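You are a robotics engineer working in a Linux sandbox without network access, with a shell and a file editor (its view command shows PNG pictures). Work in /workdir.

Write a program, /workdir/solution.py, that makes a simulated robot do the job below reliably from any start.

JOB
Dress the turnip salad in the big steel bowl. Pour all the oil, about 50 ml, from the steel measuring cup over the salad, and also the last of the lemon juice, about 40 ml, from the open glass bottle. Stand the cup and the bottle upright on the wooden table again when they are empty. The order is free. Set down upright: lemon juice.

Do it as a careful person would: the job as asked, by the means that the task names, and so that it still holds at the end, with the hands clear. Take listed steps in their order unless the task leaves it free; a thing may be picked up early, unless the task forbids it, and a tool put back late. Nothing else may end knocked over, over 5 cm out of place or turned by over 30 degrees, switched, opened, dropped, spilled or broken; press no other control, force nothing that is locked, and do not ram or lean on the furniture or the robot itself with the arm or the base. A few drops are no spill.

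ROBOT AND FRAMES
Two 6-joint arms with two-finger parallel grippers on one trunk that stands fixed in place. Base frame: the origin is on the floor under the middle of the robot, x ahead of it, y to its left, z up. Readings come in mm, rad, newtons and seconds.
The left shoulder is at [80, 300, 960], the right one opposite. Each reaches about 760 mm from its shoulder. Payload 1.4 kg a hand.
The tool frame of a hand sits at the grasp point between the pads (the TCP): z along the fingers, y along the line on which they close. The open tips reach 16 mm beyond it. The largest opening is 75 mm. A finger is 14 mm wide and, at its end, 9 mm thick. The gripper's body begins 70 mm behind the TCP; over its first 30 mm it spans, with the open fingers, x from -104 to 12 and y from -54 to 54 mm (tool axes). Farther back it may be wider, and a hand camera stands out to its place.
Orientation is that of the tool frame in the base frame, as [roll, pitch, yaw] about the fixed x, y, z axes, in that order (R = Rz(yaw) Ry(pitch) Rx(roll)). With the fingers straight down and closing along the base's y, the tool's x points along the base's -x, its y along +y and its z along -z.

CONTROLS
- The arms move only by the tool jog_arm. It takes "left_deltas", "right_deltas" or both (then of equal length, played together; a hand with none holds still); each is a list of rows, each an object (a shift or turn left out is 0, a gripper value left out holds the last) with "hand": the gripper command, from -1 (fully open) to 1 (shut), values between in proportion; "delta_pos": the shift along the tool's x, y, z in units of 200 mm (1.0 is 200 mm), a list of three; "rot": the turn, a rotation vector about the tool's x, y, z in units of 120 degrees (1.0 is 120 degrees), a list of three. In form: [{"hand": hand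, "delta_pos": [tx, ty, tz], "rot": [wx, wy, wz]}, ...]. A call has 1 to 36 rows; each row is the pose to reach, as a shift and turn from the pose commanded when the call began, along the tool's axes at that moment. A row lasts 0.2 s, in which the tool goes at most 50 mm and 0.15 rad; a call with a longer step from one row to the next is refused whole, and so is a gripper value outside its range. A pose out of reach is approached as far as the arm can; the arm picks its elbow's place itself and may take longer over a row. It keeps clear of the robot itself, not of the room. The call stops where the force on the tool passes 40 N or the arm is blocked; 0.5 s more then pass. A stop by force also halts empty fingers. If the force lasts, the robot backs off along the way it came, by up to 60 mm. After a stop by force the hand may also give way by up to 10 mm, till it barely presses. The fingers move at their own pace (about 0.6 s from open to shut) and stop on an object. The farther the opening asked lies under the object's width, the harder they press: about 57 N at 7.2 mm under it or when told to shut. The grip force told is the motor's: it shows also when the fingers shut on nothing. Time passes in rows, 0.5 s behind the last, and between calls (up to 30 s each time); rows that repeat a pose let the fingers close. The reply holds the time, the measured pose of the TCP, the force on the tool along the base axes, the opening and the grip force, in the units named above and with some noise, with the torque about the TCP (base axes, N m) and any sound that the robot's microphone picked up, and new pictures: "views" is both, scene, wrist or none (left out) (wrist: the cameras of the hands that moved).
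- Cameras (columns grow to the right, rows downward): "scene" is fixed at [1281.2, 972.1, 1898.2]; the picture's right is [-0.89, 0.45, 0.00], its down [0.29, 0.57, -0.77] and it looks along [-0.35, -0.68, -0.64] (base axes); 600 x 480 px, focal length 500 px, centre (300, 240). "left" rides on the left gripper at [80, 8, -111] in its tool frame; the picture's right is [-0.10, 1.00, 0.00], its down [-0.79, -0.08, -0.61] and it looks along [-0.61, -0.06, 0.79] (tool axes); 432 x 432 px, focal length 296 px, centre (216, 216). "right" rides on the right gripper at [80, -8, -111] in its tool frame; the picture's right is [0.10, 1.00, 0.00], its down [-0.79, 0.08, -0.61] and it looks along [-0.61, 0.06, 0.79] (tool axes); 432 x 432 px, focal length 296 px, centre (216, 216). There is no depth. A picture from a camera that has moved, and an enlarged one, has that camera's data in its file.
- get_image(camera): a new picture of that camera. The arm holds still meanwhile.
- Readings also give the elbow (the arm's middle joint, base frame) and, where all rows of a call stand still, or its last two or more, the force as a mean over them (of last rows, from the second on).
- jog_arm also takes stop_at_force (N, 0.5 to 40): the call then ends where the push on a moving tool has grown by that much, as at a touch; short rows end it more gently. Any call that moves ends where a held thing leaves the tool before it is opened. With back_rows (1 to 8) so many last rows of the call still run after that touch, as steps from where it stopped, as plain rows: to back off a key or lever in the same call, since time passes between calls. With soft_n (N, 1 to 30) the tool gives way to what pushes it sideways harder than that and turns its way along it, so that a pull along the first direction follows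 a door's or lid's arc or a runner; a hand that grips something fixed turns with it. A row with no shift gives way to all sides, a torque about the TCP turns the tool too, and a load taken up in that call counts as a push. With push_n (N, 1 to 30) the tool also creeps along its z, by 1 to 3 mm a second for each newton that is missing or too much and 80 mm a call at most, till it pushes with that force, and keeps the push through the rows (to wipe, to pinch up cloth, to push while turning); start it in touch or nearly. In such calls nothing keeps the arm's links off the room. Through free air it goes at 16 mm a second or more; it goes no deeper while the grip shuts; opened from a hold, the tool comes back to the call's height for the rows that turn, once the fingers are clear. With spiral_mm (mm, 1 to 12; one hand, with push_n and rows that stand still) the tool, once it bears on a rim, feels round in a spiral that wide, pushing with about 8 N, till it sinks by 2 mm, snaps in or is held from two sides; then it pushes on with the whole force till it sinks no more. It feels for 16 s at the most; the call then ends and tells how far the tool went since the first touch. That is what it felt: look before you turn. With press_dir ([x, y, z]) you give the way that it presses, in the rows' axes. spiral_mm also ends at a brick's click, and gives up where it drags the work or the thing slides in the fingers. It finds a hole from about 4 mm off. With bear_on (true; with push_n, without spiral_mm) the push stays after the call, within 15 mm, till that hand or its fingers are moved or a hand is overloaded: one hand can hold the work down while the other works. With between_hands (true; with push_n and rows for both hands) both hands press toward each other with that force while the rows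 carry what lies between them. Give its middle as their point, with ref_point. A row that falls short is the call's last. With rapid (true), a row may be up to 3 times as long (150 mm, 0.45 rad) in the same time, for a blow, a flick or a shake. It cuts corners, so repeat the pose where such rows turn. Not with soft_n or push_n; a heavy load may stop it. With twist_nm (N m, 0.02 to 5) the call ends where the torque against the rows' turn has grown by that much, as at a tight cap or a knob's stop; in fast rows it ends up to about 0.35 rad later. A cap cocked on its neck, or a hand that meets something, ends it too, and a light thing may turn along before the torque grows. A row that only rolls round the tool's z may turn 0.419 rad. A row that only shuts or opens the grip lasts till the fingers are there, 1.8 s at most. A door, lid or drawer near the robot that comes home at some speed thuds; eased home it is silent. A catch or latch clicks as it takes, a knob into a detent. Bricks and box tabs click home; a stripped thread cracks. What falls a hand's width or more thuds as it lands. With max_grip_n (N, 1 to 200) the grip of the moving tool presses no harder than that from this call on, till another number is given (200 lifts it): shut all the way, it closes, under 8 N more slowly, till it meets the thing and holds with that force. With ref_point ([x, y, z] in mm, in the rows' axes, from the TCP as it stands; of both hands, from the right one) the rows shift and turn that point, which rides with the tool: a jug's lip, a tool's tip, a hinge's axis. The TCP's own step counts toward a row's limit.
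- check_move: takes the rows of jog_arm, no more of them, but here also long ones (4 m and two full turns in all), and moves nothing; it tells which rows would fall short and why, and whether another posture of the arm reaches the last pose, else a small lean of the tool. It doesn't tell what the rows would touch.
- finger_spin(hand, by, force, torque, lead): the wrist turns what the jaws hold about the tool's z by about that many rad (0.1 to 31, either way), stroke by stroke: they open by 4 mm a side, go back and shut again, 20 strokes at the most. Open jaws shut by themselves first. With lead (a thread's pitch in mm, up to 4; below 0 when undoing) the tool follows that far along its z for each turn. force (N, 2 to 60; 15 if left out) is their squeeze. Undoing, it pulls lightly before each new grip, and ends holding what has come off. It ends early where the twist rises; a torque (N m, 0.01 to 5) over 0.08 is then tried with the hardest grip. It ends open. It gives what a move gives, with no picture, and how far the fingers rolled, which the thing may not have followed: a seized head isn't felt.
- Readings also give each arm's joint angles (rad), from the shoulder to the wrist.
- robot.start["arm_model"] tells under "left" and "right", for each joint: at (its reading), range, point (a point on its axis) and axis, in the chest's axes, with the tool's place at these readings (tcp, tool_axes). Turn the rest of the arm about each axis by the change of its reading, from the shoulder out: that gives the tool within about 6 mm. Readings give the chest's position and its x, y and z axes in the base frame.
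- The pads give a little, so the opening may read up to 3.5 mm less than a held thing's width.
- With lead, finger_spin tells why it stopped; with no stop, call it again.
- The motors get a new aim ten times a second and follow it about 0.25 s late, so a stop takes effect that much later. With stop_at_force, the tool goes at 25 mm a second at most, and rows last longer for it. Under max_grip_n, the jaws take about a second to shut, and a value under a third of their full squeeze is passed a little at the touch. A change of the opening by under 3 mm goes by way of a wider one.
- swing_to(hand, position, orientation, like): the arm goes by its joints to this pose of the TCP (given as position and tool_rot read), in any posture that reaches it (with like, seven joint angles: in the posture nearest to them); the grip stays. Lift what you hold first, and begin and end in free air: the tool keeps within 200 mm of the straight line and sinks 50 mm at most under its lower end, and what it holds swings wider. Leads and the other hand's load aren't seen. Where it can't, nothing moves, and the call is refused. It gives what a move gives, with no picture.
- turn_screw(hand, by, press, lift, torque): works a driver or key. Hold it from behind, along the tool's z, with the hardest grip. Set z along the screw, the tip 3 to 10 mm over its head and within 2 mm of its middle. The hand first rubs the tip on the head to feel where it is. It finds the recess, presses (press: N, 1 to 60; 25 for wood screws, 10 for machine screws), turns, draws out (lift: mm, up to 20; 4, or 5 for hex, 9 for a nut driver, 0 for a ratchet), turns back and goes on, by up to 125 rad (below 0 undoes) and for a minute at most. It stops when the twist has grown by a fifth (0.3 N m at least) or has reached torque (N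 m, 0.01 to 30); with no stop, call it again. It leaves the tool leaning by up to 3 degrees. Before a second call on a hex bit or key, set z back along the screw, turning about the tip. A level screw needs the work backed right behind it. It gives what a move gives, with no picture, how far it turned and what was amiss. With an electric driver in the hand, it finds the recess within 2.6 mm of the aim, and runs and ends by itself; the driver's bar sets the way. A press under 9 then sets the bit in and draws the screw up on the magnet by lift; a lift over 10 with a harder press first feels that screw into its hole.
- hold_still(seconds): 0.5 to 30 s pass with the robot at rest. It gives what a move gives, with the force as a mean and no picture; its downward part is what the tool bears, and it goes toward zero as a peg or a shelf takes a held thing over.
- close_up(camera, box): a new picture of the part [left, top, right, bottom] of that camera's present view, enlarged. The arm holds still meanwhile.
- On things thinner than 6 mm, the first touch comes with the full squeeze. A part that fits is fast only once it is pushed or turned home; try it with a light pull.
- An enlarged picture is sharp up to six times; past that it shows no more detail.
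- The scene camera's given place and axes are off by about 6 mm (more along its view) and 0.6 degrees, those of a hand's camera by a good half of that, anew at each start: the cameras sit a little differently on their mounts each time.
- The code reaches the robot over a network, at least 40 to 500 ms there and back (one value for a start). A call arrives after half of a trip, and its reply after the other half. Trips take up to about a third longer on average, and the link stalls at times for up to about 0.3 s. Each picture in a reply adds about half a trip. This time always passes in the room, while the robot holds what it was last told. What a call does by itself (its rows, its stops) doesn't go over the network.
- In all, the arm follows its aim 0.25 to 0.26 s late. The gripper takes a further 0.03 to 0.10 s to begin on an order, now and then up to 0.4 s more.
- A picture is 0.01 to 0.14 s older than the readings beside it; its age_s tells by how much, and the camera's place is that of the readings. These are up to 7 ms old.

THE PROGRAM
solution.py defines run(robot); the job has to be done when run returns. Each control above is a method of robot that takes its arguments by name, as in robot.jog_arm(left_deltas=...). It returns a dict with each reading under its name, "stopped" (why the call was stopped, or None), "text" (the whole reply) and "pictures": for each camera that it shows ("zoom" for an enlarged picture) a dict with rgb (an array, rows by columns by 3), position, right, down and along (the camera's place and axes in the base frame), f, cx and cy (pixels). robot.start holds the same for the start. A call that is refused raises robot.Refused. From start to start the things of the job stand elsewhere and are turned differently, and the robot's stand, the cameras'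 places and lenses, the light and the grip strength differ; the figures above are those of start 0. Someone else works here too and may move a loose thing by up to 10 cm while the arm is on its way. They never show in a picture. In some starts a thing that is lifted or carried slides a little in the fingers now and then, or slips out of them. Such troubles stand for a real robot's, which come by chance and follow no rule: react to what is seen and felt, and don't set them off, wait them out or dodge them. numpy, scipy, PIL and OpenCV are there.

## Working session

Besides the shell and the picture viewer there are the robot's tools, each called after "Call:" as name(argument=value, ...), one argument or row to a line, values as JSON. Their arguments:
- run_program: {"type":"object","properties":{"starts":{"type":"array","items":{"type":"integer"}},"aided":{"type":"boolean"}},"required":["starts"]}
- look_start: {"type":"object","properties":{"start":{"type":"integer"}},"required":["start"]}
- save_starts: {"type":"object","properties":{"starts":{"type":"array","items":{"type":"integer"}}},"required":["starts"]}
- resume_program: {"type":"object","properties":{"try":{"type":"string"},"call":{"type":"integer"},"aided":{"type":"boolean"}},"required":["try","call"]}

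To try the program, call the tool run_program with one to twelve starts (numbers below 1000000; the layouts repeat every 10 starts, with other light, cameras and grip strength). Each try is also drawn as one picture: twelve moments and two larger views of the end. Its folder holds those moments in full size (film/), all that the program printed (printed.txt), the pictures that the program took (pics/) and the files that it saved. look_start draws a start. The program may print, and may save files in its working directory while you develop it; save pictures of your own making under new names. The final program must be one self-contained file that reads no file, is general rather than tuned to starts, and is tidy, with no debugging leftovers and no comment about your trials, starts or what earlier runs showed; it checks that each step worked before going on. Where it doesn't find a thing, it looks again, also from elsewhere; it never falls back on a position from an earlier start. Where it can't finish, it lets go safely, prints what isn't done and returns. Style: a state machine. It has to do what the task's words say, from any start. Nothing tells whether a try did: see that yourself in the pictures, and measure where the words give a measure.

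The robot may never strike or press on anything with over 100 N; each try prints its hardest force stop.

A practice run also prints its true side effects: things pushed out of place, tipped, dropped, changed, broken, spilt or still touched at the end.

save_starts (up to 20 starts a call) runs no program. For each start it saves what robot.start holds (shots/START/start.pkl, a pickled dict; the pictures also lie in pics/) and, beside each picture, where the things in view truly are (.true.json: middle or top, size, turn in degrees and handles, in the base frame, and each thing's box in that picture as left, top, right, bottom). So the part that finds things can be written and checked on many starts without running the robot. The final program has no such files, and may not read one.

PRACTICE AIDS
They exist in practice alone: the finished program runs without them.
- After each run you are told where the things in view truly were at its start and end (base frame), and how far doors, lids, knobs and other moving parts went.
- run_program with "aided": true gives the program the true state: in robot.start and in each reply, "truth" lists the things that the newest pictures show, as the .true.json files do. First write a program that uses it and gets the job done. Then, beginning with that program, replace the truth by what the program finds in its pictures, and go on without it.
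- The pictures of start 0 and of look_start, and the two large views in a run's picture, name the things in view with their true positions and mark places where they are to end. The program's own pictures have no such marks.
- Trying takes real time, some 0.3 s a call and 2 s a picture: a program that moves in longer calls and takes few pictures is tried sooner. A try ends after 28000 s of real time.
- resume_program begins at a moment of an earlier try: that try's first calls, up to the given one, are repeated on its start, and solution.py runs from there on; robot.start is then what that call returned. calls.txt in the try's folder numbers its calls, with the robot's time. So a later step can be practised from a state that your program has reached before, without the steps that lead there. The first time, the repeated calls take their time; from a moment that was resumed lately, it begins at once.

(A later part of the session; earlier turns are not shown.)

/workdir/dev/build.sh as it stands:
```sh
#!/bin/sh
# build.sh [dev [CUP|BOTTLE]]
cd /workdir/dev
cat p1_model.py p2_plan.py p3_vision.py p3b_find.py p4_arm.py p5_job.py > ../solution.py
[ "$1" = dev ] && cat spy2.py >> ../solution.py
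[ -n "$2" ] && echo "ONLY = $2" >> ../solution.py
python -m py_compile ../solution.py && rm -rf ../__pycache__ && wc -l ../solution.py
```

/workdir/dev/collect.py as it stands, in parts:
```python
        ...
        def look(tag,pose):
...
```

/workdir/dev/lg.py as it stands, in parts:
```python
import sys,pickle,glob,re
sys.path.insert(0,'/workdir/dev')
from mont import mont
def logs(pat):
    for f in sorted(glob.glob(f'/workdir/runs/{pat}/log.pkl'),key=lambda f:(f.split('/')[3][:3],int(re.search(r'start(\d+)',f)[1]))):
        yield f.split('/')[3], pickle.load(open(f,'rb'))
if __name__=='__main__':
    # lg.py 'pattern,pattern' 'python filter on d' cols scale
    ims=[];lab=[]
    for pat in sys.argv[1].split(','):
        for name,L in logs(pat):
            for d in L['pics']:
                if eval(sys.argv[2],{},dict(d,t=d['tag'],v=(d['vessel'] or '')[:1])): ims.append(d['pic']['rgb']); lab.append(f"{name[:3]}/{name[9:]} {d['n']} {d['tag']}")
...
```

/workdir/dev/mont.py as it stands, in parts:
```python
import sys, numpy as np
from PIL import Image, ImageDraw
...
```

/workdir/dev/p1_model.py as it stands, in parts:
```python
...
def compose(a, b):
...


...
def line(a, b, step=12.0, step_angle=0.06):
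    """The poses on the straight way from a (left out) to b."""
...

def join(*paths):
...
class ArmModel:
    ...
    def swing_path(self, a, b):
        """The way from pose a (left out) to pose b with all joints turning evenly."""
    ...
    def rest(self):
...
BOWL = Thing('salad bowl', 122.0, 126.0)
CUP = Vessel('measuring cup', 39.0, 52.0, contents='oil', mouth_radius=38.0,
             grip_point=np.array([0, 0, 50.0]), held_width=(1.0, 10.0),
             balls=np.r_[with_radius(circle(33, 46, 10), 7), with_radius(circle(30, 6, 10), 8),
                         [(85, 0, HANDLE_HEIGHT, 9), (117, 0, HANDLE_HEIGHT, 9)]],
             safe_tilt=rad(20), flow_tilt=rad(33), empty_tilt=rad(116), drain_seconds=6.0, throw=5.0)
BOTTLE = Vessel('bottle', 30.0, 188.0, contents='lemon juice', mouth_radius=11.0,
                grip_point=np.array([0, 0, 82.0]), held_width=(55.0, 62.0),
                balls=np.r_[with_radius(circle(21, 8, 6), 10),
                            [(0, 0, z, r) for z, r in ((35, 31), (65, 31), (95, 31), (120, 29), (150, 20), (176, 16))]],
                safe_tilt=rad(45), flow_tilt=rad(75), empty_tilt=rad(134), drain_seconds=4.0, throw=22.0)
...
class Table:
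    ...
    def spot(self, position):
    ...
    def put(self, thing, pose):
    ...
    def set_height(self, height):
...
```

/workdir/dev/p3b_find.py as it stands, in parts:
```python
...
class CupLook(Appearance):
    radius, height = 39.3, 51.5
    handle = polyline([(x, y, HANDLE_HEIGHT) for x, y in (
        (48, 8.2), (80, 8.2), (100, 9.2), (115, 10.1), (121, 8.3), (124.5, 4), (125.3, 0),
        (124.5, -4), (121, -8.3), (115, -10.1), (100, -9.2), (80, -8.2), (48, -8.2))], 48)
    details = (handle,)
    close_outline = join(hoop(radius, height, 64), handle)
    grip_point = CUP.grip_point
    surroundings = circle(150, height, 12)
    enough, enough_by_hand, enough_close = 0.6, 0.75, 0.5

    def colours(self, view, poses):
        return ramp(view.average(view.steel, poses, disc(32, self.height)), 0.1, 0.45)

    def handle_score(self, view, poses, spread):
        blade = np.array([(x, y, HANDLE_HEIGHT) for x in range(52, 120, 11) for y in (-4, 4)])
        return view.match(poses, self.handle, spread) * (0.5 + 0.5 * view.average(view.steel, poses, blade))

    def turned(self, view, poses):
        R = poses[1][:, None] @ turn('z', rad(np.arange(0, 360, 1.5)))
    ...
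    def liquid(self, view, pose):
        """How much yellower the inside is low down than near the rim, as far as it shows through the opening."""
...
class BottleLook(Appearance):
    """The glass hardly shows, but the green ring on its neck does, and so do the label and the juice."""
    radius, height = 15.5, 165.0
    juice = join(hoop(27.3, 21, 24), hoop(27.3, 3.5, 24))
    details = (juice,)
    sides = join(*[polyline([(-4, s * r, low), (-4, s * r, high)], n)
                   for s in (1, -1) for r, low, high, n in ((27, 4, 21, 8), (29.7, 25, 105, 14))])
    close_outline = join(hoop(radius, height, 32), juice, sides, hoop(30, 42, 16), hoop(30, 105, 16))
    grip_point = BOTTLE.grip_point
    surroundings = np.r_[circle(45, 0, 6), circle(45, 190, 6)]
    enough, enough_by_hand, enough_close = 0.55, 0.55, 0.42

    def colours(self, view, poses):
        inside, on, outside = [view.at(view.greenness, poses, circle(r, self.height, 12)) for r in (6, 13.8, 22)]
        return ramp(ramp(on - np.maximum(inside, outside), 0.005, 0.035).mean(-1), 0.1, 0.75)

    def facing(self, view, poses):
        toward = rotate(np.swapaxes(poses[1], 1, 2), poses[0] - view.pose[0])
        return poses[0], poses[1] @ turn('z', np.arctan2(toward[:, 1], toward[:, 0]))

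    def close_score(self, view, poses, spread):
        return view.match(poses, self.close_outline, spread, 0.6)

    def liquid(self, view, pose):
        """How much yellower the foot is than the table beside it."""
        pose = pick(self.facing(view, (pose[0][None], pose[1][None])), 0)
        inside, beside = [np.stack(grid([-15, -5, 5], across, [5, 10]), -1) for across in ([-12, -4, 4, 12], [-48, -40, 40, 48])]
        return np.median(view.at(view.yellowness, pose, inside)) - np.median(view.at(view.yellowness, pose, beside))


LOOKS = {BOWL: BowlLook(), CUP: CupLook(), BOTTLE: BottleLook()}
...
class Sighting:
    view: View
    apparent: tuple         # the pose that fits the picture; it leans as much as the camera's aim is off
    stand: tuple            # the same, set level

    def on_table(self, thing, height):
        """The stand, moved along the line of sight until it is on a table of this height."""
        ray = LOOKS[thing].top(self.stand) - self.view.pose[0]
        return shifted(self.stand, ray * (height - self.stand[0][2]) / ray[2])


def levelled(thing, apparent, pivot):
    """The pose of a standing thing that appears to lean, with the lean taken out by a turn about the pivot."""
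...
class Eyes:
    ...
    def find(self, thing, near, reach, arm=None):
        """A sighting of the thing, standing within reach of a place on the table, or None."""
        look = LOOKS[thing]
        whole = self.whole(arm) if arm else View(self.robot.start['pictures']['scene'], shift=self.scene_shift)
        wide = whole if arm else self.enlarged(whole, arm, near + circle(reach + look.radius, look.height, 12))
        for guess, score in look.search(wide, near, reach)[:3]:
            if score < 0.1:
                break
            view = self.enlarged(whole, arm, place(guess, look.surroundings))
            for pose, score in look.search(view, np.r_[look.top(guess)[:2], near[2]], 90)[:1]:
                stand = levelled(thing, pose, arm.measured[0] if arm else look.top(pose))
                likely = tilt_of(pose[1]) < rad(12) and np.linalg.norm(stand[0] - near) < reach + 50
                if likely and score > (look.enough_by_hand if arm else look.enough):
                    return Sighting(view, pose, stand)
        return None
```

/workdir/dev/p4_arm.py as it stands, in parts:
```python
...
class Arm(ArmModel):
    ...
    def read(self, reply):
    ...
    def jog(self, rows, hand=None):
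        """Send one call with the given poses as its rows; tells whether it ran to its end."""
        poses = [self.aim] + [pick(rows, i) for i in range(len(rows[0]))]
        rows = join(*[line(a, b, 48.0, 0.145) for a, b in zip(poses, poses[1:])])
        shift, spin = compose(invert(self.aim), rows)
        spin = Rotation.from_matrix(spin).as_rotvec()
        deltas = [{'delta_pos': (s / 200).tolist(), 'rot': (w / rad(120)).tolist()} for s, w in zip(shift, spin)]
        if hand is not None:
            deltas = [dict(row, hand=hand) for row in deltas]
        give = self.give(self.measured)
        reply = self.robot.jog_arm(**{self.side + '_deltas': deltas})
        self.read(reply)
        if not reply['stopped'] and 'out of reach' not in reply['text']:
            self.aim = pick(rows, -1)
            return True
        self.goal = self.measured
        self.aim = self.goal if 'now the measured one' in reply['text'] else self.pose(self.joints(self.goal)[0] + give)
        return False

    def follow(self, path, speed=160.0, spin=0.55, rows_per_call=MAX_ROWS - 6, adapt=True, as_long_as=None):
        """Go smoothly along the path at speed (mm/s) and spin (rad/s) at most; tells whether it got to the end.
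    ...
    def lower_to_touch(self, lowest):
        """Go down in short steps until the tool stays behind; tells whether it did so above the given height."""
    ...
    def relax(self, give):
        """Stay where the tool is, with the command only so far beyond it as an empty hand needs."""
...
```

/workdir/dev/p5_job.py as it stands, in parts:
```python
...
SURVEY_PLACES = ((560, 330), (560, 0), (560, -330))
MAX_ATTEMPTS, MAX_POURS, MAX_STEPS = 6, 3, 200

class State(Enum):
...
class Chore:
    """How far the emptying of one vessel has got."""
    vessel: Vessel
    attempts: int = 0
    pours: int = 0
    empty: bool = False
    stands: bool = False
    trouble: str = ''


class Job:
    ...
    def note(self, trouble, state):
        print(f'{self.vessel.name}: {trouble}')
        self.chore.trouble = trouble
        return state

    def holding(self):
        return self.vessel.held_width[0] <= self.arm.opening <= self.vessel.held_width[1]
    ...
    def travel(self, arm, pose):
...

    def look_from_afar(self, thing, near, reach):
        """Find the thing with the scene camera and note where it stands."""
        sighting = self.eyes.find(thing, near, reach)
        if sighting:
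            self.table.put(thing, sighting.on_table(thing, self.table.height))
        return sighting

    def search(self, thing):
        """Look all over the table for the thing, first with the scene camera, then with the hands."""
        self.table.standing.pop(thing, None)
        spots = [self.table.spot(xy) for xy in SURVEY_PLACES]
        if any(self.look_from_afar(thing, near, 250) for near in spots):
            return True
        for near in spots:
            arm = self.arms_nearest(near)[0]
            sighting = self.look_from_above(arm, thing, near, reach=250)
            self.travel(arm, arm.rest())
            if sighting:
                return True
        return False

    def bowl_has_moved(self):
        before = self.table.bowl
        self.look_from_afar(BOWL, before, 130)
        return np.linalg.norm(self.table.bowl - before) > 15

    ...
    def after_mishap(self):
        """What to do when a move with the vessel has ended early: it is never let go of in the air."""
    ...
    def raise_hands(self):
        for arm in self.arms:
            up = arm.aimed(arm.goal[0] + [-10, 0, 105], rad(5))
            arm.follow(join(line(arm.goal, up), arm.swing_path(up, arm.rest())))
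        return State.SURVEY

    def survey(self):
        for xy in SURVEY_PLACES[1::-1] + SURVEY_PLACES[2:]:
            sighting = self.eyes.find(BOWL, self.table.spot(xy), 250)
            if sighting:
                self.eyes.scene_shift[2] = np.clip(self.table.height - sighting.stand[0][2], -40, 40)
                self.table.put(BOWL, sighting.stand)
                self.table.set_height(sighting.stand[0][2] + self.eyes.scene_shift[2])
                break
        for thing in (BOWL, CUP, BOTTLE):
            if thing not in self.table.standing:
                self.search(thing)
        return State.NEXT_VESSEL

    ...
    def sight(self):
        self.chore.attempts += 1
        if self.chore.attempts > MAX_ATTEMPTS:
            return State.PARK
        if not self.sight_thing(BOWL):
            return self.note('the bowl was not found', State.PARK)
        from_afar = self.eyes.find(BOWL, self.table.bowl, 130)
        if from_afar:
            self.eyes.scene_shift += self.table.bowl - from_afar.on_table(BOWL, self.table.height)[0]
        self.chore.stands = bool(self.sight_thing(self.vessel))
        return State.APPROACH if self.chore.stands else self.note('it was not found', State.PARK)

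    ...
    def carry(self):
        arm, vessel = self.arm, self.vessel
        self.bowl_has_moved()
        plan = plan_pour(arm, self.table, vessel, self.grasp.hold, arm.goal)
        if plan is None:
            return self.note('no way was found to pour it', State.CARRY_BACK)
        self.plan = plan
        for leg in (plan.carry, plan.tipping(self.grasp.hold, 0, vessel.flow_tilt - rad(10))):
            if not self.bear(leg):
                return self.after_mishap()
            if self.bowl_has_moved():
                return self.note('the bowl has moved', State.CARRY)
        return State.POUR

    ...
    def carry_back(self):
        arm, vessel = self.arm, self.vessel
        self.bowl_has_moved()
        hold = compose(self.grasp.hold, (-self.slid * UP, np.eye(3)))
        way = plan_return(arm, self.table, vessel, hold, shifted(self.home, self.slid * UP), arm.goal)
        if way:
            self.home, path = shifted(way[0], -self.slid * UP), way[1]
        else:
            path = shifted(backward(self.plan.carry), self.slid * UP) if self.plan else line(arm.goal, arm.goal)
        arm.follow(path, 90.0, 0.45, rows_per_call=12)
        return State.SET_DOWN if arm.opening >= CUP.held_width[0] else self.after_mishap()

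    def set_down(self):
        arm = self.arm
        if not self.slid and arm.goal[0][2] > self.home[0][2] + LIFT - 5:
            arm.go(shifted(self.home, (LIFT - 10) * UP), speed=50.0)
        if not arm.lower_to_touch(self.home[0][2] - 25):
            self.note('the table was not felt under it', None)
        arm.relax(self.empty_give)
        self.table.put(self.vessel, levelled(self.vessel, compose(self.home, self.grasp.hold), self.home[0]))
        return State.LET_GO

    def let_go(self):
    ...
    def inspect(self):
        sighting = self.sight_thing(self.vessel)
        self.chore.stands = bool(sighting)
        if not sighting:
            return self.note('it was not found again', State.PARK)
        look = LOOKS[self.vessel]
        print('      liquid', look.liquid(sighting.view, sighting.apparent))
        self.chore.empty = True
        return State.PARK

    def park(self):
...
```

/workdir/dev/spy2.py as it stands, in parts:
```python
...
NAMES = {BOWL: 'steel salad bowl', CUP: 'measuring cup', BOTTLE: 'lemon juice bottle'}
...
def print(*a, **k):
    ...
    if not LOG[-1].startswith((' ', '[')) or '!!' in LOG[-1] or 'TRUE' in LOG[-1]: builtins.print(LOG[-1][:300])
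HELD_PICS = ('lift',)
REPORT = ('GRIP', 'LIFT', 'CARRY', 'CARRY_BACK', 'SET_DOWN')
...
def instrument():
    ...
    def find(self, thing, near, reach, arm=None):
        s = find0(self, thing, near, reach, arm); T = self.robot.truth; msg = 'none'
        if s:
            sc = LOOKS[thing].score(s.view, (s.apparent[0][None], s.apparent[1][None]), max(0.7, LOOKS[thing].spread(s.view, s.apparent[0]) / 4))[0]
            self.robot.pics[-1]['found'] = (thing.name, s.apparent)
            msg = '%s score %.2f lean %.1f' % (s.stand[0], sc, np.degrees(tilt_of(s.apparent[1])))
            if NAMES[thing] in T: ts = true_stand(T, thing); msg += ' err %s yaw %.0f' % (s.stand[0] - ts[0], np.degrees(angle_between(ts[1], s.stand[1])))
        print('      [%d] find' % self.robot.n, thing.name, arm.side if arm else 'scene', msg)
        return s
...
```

```bash
cd /workdir/dev; cp p5_job.py old/p5_job_v2.py; cp p3b_find.py old/p3b_v2.py; python - <<'EOF'
import re
s=open('p5_job.py').read()
def rep(a,b):
    global s
    assert s.count(a)==1,(a,s.count(a))
    s=s.replace(a,b)
rep("MAX_ATTEMPTS, MAX_POURS, MAX_STEPS = 6, 3, 200","MAX_SETBACKS, MAX_POURS = 8, 3")
rep("    attempts: int = 0\n","    setbacks: int = 0\n")
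rep("""    trouble: str = ''
""","""    trouble: str = 'it was not begun'

    @property
    def hopeless(self):
        return self.setbacks >= MAX_SETBACKS or self.pours >= MAX_POURS
""")
rep("""        self.chore.trouble = trouble
        return state
""","""        self.chore.trouble = trouble
        self.chore.setbacks += 1
        return state
""")
rep('''    def look_from_afar(self, thing, near, reach):
        """Find the thing with the scene camera and note where it stands."""
        sighting = self.eyes.find(thing, near, reach)
        if sighting:
            self.table.put(thing, sighting.on_table(thing, self.table.height))
        return sighting
''','''    def look_from_afar(self, thing, places, reach):
        """Find the thing near one of the places with the scene camera, and note where it stands."""
        sightings = [self.eyes.find(thing, self.table.spot(near), reach) for near in places]
        best = max(filter(None, sightings), key=lambda sighting: sighting.score, default=None)
        if best:
            self.table.put(thing, best.on_table(thing, self.table.height))
        return best
''')
rep('''        spots = [self.table.spot(xy) for xy in SURVEY_PLACES]
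        if any(self.look_from_afar(thing, near, 250) for near in spots):
            return True
        for near in spots:
''','''        if self.look_from_afar(thing, SURVEY_PLACES, 250):
            return True
        for near in map(self.table.spot, SURVEY_PLACES):
''')
rep("self.look_from_afar(BOWL, before, 130)","self.look_from_afar(BOWL, [before], 130)")
rep('''            arm.follow(join(line(arm.goal, up), arm.swing_path(up, arm.rest())))
        return State.SURVEY
''','''            if not (arm.follow(join(line(arm.goal, up), arm.swing_path(up, arm.rest()))) or self.travel(arm, arm.rest())):
                print(f'The {arm.side} hand could not be raised above the table.')
                return State.DONE
        return State.SURVEY
''')
rep('''        for xy in SURVEY_PLACES[1::-1] + SURVEY_PLACES[2:]:
            sighting = self.eyes.find(BOWL, self.table.spot(xy), 250)
            if sighting:
                self.eyes.scene_shift[2] = np.clip(self.table.height - sighting.stand[0][2], -40, 40)
                self.table.put(BOWL, sighting.stand)
                self.table.set_height(sighting.stand[0][2] + self.eyes.scene_shift[2])
                break
        for thing in (BOWL, CUP, BOTTLE):
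''','''        sighting = self.look_from_afar(BOWL, SURVEY_PLACES, 250)
        if sighting:
            self.eyes.scene_shift[2] = np.clip(self.table.height - sighting.stand[0][2], -40, 40)
            self.table.put(BOWL, sighting.stand)
            self.table.set_height(sighting.stand[0][2] + self.eyes.scene_shift[2])
        for thing in (BOWL, CUP, BOTTLE):
''')
rep('''        self.chore.attempts += 1
        if self.chore.attempts > MAX_ATTEMPTS:
            return State.PARK
''','''        if self.chore.hopeless:
            return State.PARK
''')
rep('''                return self.note('the bowl has moved', State.CARRY)
''','''                return self.note('the bowl has moved', State.CARRY_BACK if self.chore.hopeless else State.CARRY)
''')
rep('''        arm.follow(path, 90.0, 0.45, rows_per_call=12)
        return State.SET_DOWN if arm.opening >= CUP.held_width[0] else self.after_mishap()
''','''        if not arm.follow(path, 90.0, 0.45, rows_per_call=12) and not self.chore.hopeless:
            return self.note('the arm was stopped on its way back', State.CARRY_BACK)
        return State.SET_DOWN if arm.opening >= CUP.held_width[0] else self.after_mishap()
''')
rep('''        if not arm.lower_to_touch(self.home[0][2] - 25):
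            self.note('the table was not felt under it', None)
        arm.relax(self.empty_give)
        self.table.put(self.vessel, levelled(self.vessel, compose(self.home, self.grasp.hold), self.home[0]))
        return State.LET_GO
''','''        touched = arm.lower_to_touch(self.home[0][2] - 25)
        arm.relax(self.empty_give)
        self.table.put(self.vessel, levelled(self.vessel, compose(self.home, self.grasp.hold), self.home[0]))
        return State.LET_GO if touched else self.note('the table was not felt under it', State.LET_GO)
''')
rep('''        print('      liquid', look.liquid(sighting.view, sighting.apparent))
        self.chore.empty = True
        return State.PARK
''','''        self.chore.empty = look.liquid(sighting.view, sighting.apparent) < look.empty_below
        return State.PARK if self.chore.empty else self.note('something still shows in it', State.SIGHT)
''')
open('p5_job.py','w').write(s)

s=open('p3b_find.py').read()
rep("""    enough, enough_by_hand, enough_close = 0.6, 0.75, 0.5
""","""    enough, enough_by_hand, enough_close = 0.6, 0.75, 0.5
    empty_below = 0.012
""")
rep("""    enough, enough_by_hand, enough_close = 0.55, 0.55, 0.42
""","""    enough, enough_by_hand, enough_close = 0.55, 0.55, 0.42
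    empty_below = 0.016
""")
rep("""    stand: tuple            # the same, set level
""","""    stand: tuple            # the same, set level
    score: float
""")
rep("return Sighting(view, pose, stand)","return Sighting(view, pose, stand, score)")
open('p3b_find.py','w').write(s)

s=open('p4_arm.py').read()
rep('''        reply = self.robot.jog_arm(**{self.side + '_deltas': deltas})
''','''        try:
            reply = self.robot.jog_arm(**{self.side + '_deltas': deltas})
        except self.robot.Refused as refusal:
            print(f'A move of the {self.side} arm was refused: {refusal}')
            return False
''')
open('p4_arm.py','w').write(s)

s=open('spy2.py').read()
rep("HELD_PICS = ('lift',)","HELD_PICS = ('grip', 'lift', 'carry', 'carry_back')")
rep("""            if NAMES[thing] in T: ts""","""            if arm and thing is not BOWL: msg += ' liquid %.3f' % LOOKS[thing].liquid(s.view, s.apparent)
            if NAMES[thing] in T: ts""")
open('spy2.py','w').write(s)
EOF
./build.sh dev; grep -A14 SET_DOWN ../runs/011_start2/log.txt | cut -c1-220 | head -20
```

```text
1485 ../solution.py
[63] 96s SET_DOWN
        down: goal 30.0 measured 31.0 [-0.3  0.2]
        down: goal 25.0 measured 28.3 [0.2 0.2]
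        down: goal 20.0 measured 22.6 [0.1 0. ]
        down: goal 15.0 measured 17.9 [-0.4  0.1]
        down: goal 10.0 measured 13.1 [0.  0.2]
        down: goal 5.0 measured 7.7 [0.1 0.3]
        down: goal 0.0 measured 5.8 [1.5 0.6]
        down: goal -5.0 measured 5.7 [4.3 0.8]
        down: goal -10.0 measured 5.1 [7.6 0.8]
      [74] set_down miss [ 0.2 -0.5  0.4] sag [0.8 0.6 5.6] w 4.9 tilt goal 6 read 6 true 12 true-read [-0.  -3.2 -1.6] lip-bowl [-158.8  305.3  -65.6] gap 115
[74] 108s LET_GO
[76] 112s INSPECT
      TRUE MOVE measuring cup [ -1.   3. -11.] tilt 0
      [79] find measuring cup left [506.1 295.9 892.5] score 0.91 lean 2.1 err [-0.2 -1.1  2.5] yaw 1
```

Call:
run_program(
  starts=[20,21,22,23,24,25,26,27,28,29],
  aided=true,
)

```text
start 20: the program ran to its end; ended at 293 s after 174 calls; force stops 0; side effects: none; picture: runs/012_start20/film.png
truly, at the start (base frame, mm): measuring cup middle [642.0, 225.0, 916.0], turned -31.0 degrees; steel salad bowl middle [582.0, -75.0, 953.0], turned 85.0 degrees; prep table top [946.0, 58.0, 890.0], turned 90.0 degrees; lemon juice bottle middle [578.0, -412.0, 984.0], turned -101.0 degrees; small glass prep bowl middle [753.0, 370.0, 913.0], turned 90.0 degrees; lemon juice bottle cap middle [770.0, -330.0, 901.0], turned 90.0 degrees; small glass prep bowl middle [764.0, 473.0, 913.0], turned 130.0 degrees; measuring tablespoon middle [832.0, 163.0, 900.0], turned 38.0 degrees
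truly, at the end (base frame, mm): measuring cup middle [651.0, 228.0, 916.0], turned -24.0 degrees; steel salad bowl middle [582.0, -75.0, 953.0], turned 85.0 degrees; prep table top [946.0, 58.0, 890.0], turned 90.0 degrees; lemon juice bottle middle [583.0, -413.0, 984.0], turned -101.0 degrees
truly, parts that move: processor spindle turns from 0 (shut) to 360 (open) degrees: 0 at the start, 0 to 0 on the way, 0 at the end
      TRUE MOVE measuring cup [  0.   0. -10.] tilt 0
end 174 293.3

start 21: the program ran to its end; ended at 260 s after 179 calls; force stops 0; side effects: none; picture: runs/012_start21/film.png
truly, at the start (base frame, mm): measuring cup middle [551.0, 387.0, 916.0], turned 64.0 degrees; steel salad bowl middle [537.0, -13.0, 953.0], turned -1.0 degrees; prep table top [896.0, 108.0, 890.0], turned 90.0 degrees; lemon juice bottle middle [568.0, -239.0, 984.0], turned -12.0 degrees; small glass prep bowl middle [714.0, 523.0, 913.0], turned 130.0 degrees; small glass prep bowl middle [703.0, 420.0, 913.0], turned 90.0 degrees; lemon juice bottle cap middle [720.0, -280.0, 901.0], turned 90.0 degrees
truly, at the end (base frame, mm): measuring cup middle [560.0, 390.0, 916.0], turned 76.0 degrees; steel salad bowl middle [537.0, -13.0, 953.0], turned -1.0 degrees; prep table top [896.0, 108.0, 890.0], turned 90.0 degrees; lemon juice bottle middle [580.0, -236.0, 984.0], turned -10.0 degrees
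truly, parts that move: processor spindle turns from 0 (shut) to 360 (open) degrees: 0 at the start, 0 to 0 on the way, 0 at the end
      TRUE MOVE measuring cup [  1.   0. -12.] tilt 0
end 179 260.3

start 22: the program ran to its end; ended at 268 s after 172 calls; force stops 0; side effects: none; picture: runs/012_start22/film.png
truly, at the start (base frame, mm): measuring cup middle [485.0, 256.0, 916.0], turned -91.0 degrees; steel salad bowl middle [618.0, -22.0, 953.0], turned 90.0 degrees; prep table top [896.0, 58.0, 890.0], turned 90.0 degrees; lemon juice bottle middle [525.0, -233.0, 984.0], turned -73.0 degrees; small glass prep bowl middle [703.0, 370.0, 913.0], turned 90.0 degrees; lemon juice bottle cap middle [720.0, -330.0, 901.0], turned 90.0 degrees; small glass prep bowl middle [714.0, 473.0, 913.0], turned 130.0 degrees
truly, at the end (base frame, mm): measuring cup middle [494.0, 254.0, 916.0], turned -92.0 degrees; steel salad bowl middle [618.0, -22.0, 953.0], turned 90.0 degrees; prep table top [896.0, 58.0, 890.0], turned 90.0 degrees; lemon juice bottle middle [532.0, -233.0, 984.0], turned -69.0 degrees
      TRUE MOVE measuring cup [ 1.  0. -5.] tilt 0
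end 172 267.7

start 23: the program ran to its end; ended at 274 s after 180 calls; force stops 0; side effects: none; picture: runs/012_start23/film.png
truly, at the start (base frame, mm): measuring cup middle [472.0, 189.0, 916.0], turned -86.0 degrees; steel salad bowl middle [544.0, -85.0, 953.0], turned -173.0 degrees; prep table top [896.0, 8.0, 890.0], turned 90.0 degrees; lemon juice bottle middle [509.0, -436.0, 984.0], turned 138.0 degrees; small glass prep bowl middle [703.0, 320.0, 913.0], turned 90.0 degrees; lemon juice bottle cap middle [720.0, -380.0, 901.0], turned 90.0 degrees; small glass prep bowl middle [714.0, 423.0, 913.0], turned 130.0 degrees
truly, at the end (base frame, mm): measuring cup middle [477.0, 177.0, 916.0], turned -100.0 degrees; steel salad bowl middle [544.0, -85.0, 953.0], turned -173.0 degrees; prep table top [896.0, 8.0, 890.0], turned 90.0 degrees; lemon juice bottle middle [519.0, -442.0, 984.0], turned 147.0 degrees
      TRUE MOVE measuring cup [ -3.  -1. -11.] tilt 0
      TRUE MOVE lemon juice bottle [ 4.  0. -1.] tilt 0
end 180 274.2

start 24: the program ran to its end; ended at 285 s after 189 calls; force stops 0; side effects: none; picture: runs/012_start24/film.png
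truly, at the start (base frame, mm): measuring cup middle [519.0, 277.0, 916.0], turned -108.0 degrees; steel salad bowl middle [514.0, -113.0, 953.0], turned -87.0 degrees; prep table top [846.0, 58.0, 890.0], turned 90.0 degrees; lemon juice bottle middle [554.0, -295.0, 984.0], turned -109.0 degrees; small glass prep bowl middle [653.0, 370.0, 913.0], turned 90.0 degrees; lemon juice bottle cap middle [670.0, -330.0, 901.0], turned 90.0 degrees; small glass prep bowl middle [664.0, 473.0, 913.0], turned 130.0 degrees; measuring tablespoon middle [732.0, 163.0, 900.0], turned 38.0 degrees; small glass prep bowl middle [749.0, 261.0, 913.0], turned 170.0 degrees
truly, at the end (base frame, mm): measuring cup middle [531.0, 268.0, 916.0], turned -119.0 degrees; steel salad bowl middle [514.0, -113.0, 953.0], turned -87.0 degrees; prep table top [846.0, 58.0, 890.0], turned 90.0 degrees; lemon juice bottle middle [561.0, -289.0, 984.0], turned -108.0 degrees; small glass prep bowl middle [653.0, 370.0, 913.0], turned 90.0 degrees
truly, parts that move: processor spindle turns from 0 (shut) to 360 (open) degrees: 0 at the start, 0 to 0 on the way, 0 at the end
      TRUE MOVE measuring cup [ -1.  -4. -18.] tilt 0
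bottle: something still shows in it
bottle: it is not where it was seen
end 189 285.4

start 25: the program ran to its end; ended at 205 s after 143 calls; force stops 0; side effects: none; picture: runs/012_start25/film.png
truly, at the start (base frame, mm): measuring cup middle [515.0, 258.0, 916.0], turned -76.0 degrees; steel salad bowl middle [500.0, -65.0, 953.0], turned -2.0 degrees; prep table top [846.0, 58.0, 890.0], turned 90.0 degrees; lemon juice bottle middle [547.0, -256.0, 984.0], turned -50.0 degrees; small glass prep bowl middle [653.0, 370.0, 913.0], turned 90.0 degrees; lemon juice bottle cap middle [670.0, -330.0, 901.0], turned 90.0 degrees; small glass prep bowl middle [664.0, 473.0, 913.0], turned 130.0 degrees; measuring tablespoon middle [732.0, 163.0, 900.0], turned 38.0 degrees; small glass prep bowl middle [749.0, 261.0, 913.0], turned 170.0 degrees
truly, at the end (base frame, mm): measuring cup middle [524.0, 256.0, 916.0], turned -76.0 degrees; steel salad bowl middle [500.0, -65.0, 953.0], turned -2.0 degrees; prep table top [846.0, 58.0, 890.0], turned 90.0 degrees; lemon juice bottle middle [547.0, -256.0, 984.0], turned -50.0 degrees; small glass prep bowl middle [653.0, 370.0, 913.0], turned 90.0 degrees
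      TRUE MOVE measuring cup [ 0.  1. -6.] tilt 0
bottle: it was not found
Not done: the lemon juice is not all poured (it was not found).
Not done: the bottle was not seen standing on the table (it was not found).
end 143 205.2

start 26: the program ran to its end; ended at 238 s after 179 calls; force stops 0; side effects: none; picture: runs/012_start26/film.png
truly, at the start (base frame, mm): measuring cup middle [536.0, 310.0, 916.0], turned -46.0 degrees; steel salad bowl middle [570.0, -33.0, 953.0], turned 90.0 degrees; prep table top [896.0, 108.0, 890.0], turned 90.0 degrees; lemon juice bottle middle [471.0, -268.0, 984.0], turned 121.0 degrees; small glass prep bowl middle [703.0, 420.0, 913.0], turned 90.0 degrees; lemon juice bottle cap middle [720.0, -280.0, 901.0], turned 90.0 degrees
truly, at the end (base frame, mm): measuring cup middle [542.0, 304.0, 916.0], turned -46.0 degrees; steel salad bowl middle [570.0, -33.0, 953.0], turned 91.0 degrees; prep table top [896.0, 108.0, 890.0], turned 90.0 degrees; lemon juice bottle middle [481.0, -266.0, 984.0], turned 114.0 degrees
      TRUE MOVE measuring cup [ 0.  0. -6.] tilt 0
end 179 238.3

start 27: the program ran to its end; ended at 285 s after 191 calls; force stops 0; side effects: none; picture: runs/012_start27/film.png
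truly, at the start (base frame, mm): measuring cup middle [553.0, 208.0, 916.0], turned 56.0 degrees; steel salad bowl middle [568.0, -22.0, 953.0], turned 90.0 degrees; prep table top [846.0, 58.0, 890.0], turned 90.0 degrees; lemon juice bottle middle [498.0, -192.0, 984.0], turned -175.0 degrees; small glass prep bowl middle [653.0, 370.0, 913.0], turned 90.0 degrees; lemon juice bottle cap middle [670.0, -330.0, 901.0], turned 90.0 degrees; small glass prep bowl middle [664.0, 473.0, 913.0], turned 130.0 degrees; measuring tablespoon middle [732.0, 163.0, 900.0], turned 38.0 degrees; small glass prep bowl middle [749.0, 261.0, 913.0], turned 170.0 degrees
truly, at the end (base frame, mm): measuring cup middle [555.0, 213.0, 916.0], turned 58.0 degrees; steel salad bowl middle [568.0, -22.0, 953.0], turned 90.0 degrees; prep table top [846.0, 58.0, 890.0], turned 90.0 degrees; lemon juice bottle middle [502.0, -190.0, 984.0], turned -174.0 degrees; small glass prep bowl middle [653.0, 370.0, 913.0], turned 90.0 degrees
      TRUE MOVE measuring cup [-2.  1. -4.] tilt 0
end 191 284.4

start 28: the program ran to its end; ended at 250 s after 177 calls; force stops 0; side effects: none; picture: runs/012_start28/film.png
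truly, at the start (base frame, mm): measuring cup middle [456.0, 289.0, 916.0], turned -85.0 degrees; steel salad bowl middle [544.0, -27.0, 953.0], turned -105.0 degrees; prep table top [896.0, 58.0, 890.0], turned 90.0 degrees; lemon juice bottle middle [540.0, -269.0, 984.0], turned -104.0 degrees; small glass prep bowl middle [703.0, 370.0, 913.0], turned 90.0 degrees; lemon juice bottle cap middle [720.0, -330.0, 901.0], turned 90.0 degrees; small glass prep bowl middle [714.0, 473.0, 913.0], turned 130.0 degrees
truly, at the end (base frame, mm): measuring cup middle [465.0, 283.0, 916.0], turned -93.0 degrees; steel salad bowl middle [544.0, -27.0, 953.0], turned -105.0 degrees; prep table top [896.0, 58.0, 890.0], turned 90.0 degrees; lemon juice bottle middle [555.0, -268.0, 984.0], turned -99.0 degrees
      TRUE MOVE measuring cup [ 1.  0. -8.] tilt 0
      TRUE MOVE lemon juice bottle [ 7.  0. -1.] tilt 0
end 177 249.9

start 29: the program ran to its end; ended at 336 s after 178 calls; force stops 0; side effects: none; picture: runs/012_start29/film.png
truly, at the start (base frame, mm): measuring cup middle [540.0, 248.0, 916.0], turned -38.0 degrees; steel salad bowl middle [532.0, -11.0, 953.0], turned -84.0 degrees; prep table top [896.0, 58.0, 890.0], turned 90.0 degrees; lemon juice bottle middle [531.0, -205.0, 984.0], turned -38.0 degrees; small glass prep bowl middle [703.0, 370.0, 913.0], turned 90.0 degrees; lemon juice bottle cap middle [720.0, -330.0, 901.0], turned 90.0 degrees; small glass prep bowl middle [714.0, 473.0, 913.0], turned 130.0 degrees
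truly, at the end (base frame, mm): measuring cup middle [553.0, 245.0, 916.0], turned -38.0 degrees; steel salad bowl middle [532.0, -11.0, 953.0], turned -84.0 degrees; prep table top [896.0, 58.0, 890.0], turned 90.0 degrees; lemon juice bottle middle [539.0, -206.0, 984.0], turned -34.0 degrees
      TRUE MOVE measuring cup [  4.  -7. -19.] tilt 0
      TRUE MOVE lemon juice bottle [ 4.  0. -1.] tilt 0
end 178 336.1
```

```bash
cd /workdir/dev; for s in 24 25; do echo == $s; grep -n "find bottle\|track\|bottle:\|SIGHT\|INSPECT" ../runs/012_start$s/log.txt | cut -c1-170 | tail -32; done; python w1.py '012_*' | cut -c1-260
```

```text
== 24
9:      [19] find bottle scene none
10:      [22] find bottle scene none
11:      [24] find bottle scene [ 560.  -289.   891.2] score 0.88 lean 0.6 err [6.  6.  1.2] yaw 0
13:[24] 6s SIGHT
19:      [35] track 0.88 off [ 2.2 -3.7  0.9] lean [ 1.7 -2.1] miss 1.6
46:[91] 138s INSPECT
51:[95] 145s SIGHT
54:      [103] find bottle right [ 552.6 -282.9  883.7] score 0.77 lean 1.7 liquid 0.036 err [-1.4 12.1 -6.3] yaw 0
57:      [106] track 0.52 off [  8.5 -10.1  17.3] lean [ 3.6 -3.3] miss 1.1
58:      [109] track 0.49 off [ 1.2 -3.9  1.5] lean [ 3.6 -3.5] miss 1.0
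59:      [112] track 0.54 off [-3.1  3.3 -0.8] lean [ 2.6 -2.4] miss 0.5
60:      [114] track 0.52 off [-0.6 -0.  -2.1] lean [ 2.7 -2.2] miss 1.5
90:[168] 252s INSPECT
91:      [172] find bottle right [ 595.9 -279.5  868.2] score 0.79 lean 4.1 liquid 0.019 err [ 34.9   9.5 -21.8] yaw 0
92:bottle: something still shows in it
93:[172] 256s SIGHT
96:      [180] find bottle right [ 563.4 -275.3  887.6] score 0.86 lean 1.3 liquid -0.001 err [ 2.4 13.7 -2.4] yaw 0
99:      [183] track 0.40 off [  1.8 -17.3   7.2] lean [ 1.3 -1.3] miss 1.4
100:bottle: it is not where it was seen
102:[185] 279s INSPECT
103:      [188] find bottle right [ 559.4 -272.6  889.9] score 0.71 lean 1.4 liquid -0.000 err [-1.6 16.4 -0.1] yaw 0
== 25
9:      [21] find bottle scene none
10:      [23] find bottle scene [ 533.7 -225.8  899.3] score 0.88 lean 0.2 err [-13.3  30.2   9.3] yaw 0
11:      [25] find bottle scene [ 533.5 -226.1  899. ] score 0.88 lean 0.3 err [-13.5  29.9   9. ] yaw 0
13:[25] 6s SIGHT
19:      [36] track 0.89 off [-4.5 -5.4  0.3] lean [-4.4  0.7] miss 1.2
20:      [40] track 0.88 off [-0.1 -0.4  1.5] lean [-4.5  0.6] miss 0.8
50:[98] 154s INSPECT
55:[102] 160s SIGHT
58:      [111] find bottle right none
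59:      [116] find bottle right none
60:      [121] find bottle right none
61:      [122] find bottle scene none
62:      [126] find bottle scene none
63:      [128] find bottle scene [ 556.2 -263.3  903. ] score 0.88 lean 0.3 err [ 9.2 -7.3 13. ] yaw 0
64:      [132] find bottle right none
65:      [137] find bottle right none
66:      [142] find bottle right none
67:bottle: it was not found
012_start20 l F 56.9 gr0:6.3 li3:6.2 po33:5.1 po36:5.3 po39:5.2
012_start20 r F 57.2 gr0:58.9
012_start21 l F 53.8 gr0:7.0 ca18:5.9 po27:5.8 po30:5.7 po50:5.2 se70:5.1
012_start21 r F 54.3 gr0:57.6 po32:57.7
012_start22 l F 59.5 gr0:6.5 li2:6.4 ca14:6.3 po30:6.2 po33:6.1 po38:6.2
012_start22 r F 59.1 gr0:58.1 po30:57.7 po49:57.1
012_start23 l F 57.0 gr0:6.9 ca8:6.8 ca15:6.3 po24:5.9 po32:5.8 po50:5.3 po53:5.7
012_start23 r F 56.7 gr0:59.1 po29:58.6 po39:58.3 po52:57.5
012_start24 l F 58.9 gr0:8.5 li2:8.3 ca13:8.2 ca15:6.2 po32:6.3 po34:6.2 po37:6.5 po53:5.6 po56:4.9 ca60:4.5 ca63:3.8 ca66:3.4 se69:3.6
012_start24 r F 59.4 gr0:57.3 po31:57.7 po46:57.5 se66:57.1
012_start25 l F 51.2 gr0:6.9 li2:7.0 po30:6.9 po33:6.3 po39:6.2 ca59:6.1 se78:6.0
012_start25 r F [] 
012_start26 l F 54.7 gr0:7.1 ca6:7.0 po23:6.9 po25:6.8 po28:6.6 po30:6.5
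012_start26 r F 54.8 gr0:58.6 po30:58.9 po43:57.8 se64:58.2
012_start27 l F 58.6 gr0:6.9 li2:6.8 po26:7.0 po29:6.9 po32:6.6 se66:6.5
012_start27 r F 59.1 gr0:58.3 po28:58.1 se70:58.0
012_start28 l F 59.5 gr0:6.4 ca10:6.0 ca12:5.2 po30:5.1 po45:5.4 po48:5.1
012_start28 r F 58.7 gr0:58.1 ca9:57.9 ca21:57.5 po33:57.4
012_start29 l F 53.6 gr0:7.2 li3:7.1 ca11:4.3 ca19:3.7 ca24:3.8 po39:4.1 po42:4.0 ca71:3.7
012_start29 r F 54.1 gr0:58.2 ca22:57.5 po39:57.6
```

```bash
cd /workdir/dev; grep -h "find bottle right" ../runs/012_*/log.txt | cut -c1-150 | sed 's/find bottle right//' | head -40;  grep -h "find measuring cup left" ../runs/012_*/log.txt | awk '{for(i=1;i<=NF;i++) if($i=="liquid") printf "%s ", $(i+1)} END {print ""}'
```

```text
      [103]  [ 568.4 -408.3  901. ] score 0.80 lean 5.3 liquid 0.041 err [-9.6  3.7 11. ] yaw 0
      [173]  [ 577.9 -408.8  902. ] score 0.77 lean 4.5 liquid 0.002 err [-5.1  4.2 12. ] yaw 0
      [109]  [ 568.  -235.1  889.2] score 0.77 lean 1.0 liquid 0.031 err [ 0.   3.9 -0.8] yaw 0
      [178]  [ 578.8 -229.5  891.3] score 0.67 lean 1.6 liquid 0.001 err [-1.2  6.5  1.3] yaw 0
      [105]  [ 516.5 -228.4  902.9] score 0.80 lean 3.1 liquid 0.027 err [-8.5  4.6 12.9] yaw 0
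      [171]  [ 521.7 -227.5  902. ] score 0.81 lean 3.7 liquid 0.002 err [-10.3   5.5  12. ] yaw 0
      [104]  [ 504.1 -439.7  890.1] score 0.83 lean 3.1 liquid 0.033 err [-4.9 -3.7  0.1] yaw 0
      [179]  [ 511.4 -444.3  892. ] score 0.74 lean 2.5 liquid -0.002 err [-7.6 -2.3  2. ] yaw 0
      [103]  [ 552.6 -282.9  883.7] score 0.77 lean 1.7 liquid 0.036 err [-1.4 12.1 -6.3] yaw 0
      [172]  [ 595.9 -279.5  868.2] score 0.79 lean 4.1 liquid 0.019 err [ 34.9   9.5 -21.8] yaw 0
      [180]  [ 563.4 -275.3  887.6] score 0.86 lean 1.3 liquid -0.001 err [ 2.4 13.7 -2.4] yaw 0
      [188]  [ 559.4 -272.6  889.9] score 0.71 lean 1.4 liquid -0.000 err [-1.6 16.4 -0.1] yaw 0
      [111]  none
      [116]  none
      [121]  none
      [132]  none
      [137]  none
      [142]  none
      [105]  [ 468.5 -259.6  887.6] score 0.88 lean 2.7 liquid 0.033 err [-2.5  8.4 -2.4] yaw 0
      [178]  [ 479.7 -253.5  886.2] score 0.83 lean 3.4 liquid -0.001 err [-1.3 12.5 -3.8] yaw 0
      [103]  none
      [107]  none
      [111]  [ 500.7 -189.4  890.1] score 0.79 lean 3.3 liquid 0.026 err [2.7 2.6 0.1] yaw 0
      [182]  none
      [187]  none
      [190]  [ 506.1 -188.6  890.1] score 0.77 lean 2.9 liquid -0.006 err [4.1 1.4 0.1] yaw 0
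      [107]  [ 537.8 -271.5  897.5] score 0.76 lean 2.0 liquid 0.032 err [-2.2 -2.5  7.5] yaw 0
      [176]  [ 551.5 -268.5  896.4] score 0.73 lean 2.3 liquid 0.004 err [-3.5 -0.5  6.4] yaw 0
      [108]  [ 538.5 -204.1  889.7] score 0.82 lean 1.6 liquid 0.029 err [ 7.5  0.9 -0.3] yaw 0
      [177]  [ 546.2 -202.2  885.2] score 0.73 lean 1.2 liquid -0.007 err [ 7.2  3.8 -4.8] yaw 0
0.044 0.002 0.032 -0.001 0.045 0.002 0.048 -0.000 0.044 0.002 0.039 -0.000 0.045 -0.001 0.037 -0.000 0.046 0.001 0.040 0.001 
```

```bash
cd /workdir/dev; python lg.py '012_start25,012_start27' "v=='b' and side=='right' and t=='SIGHT' and n>100 and n<123" 6 0.55
```

```text
22
```

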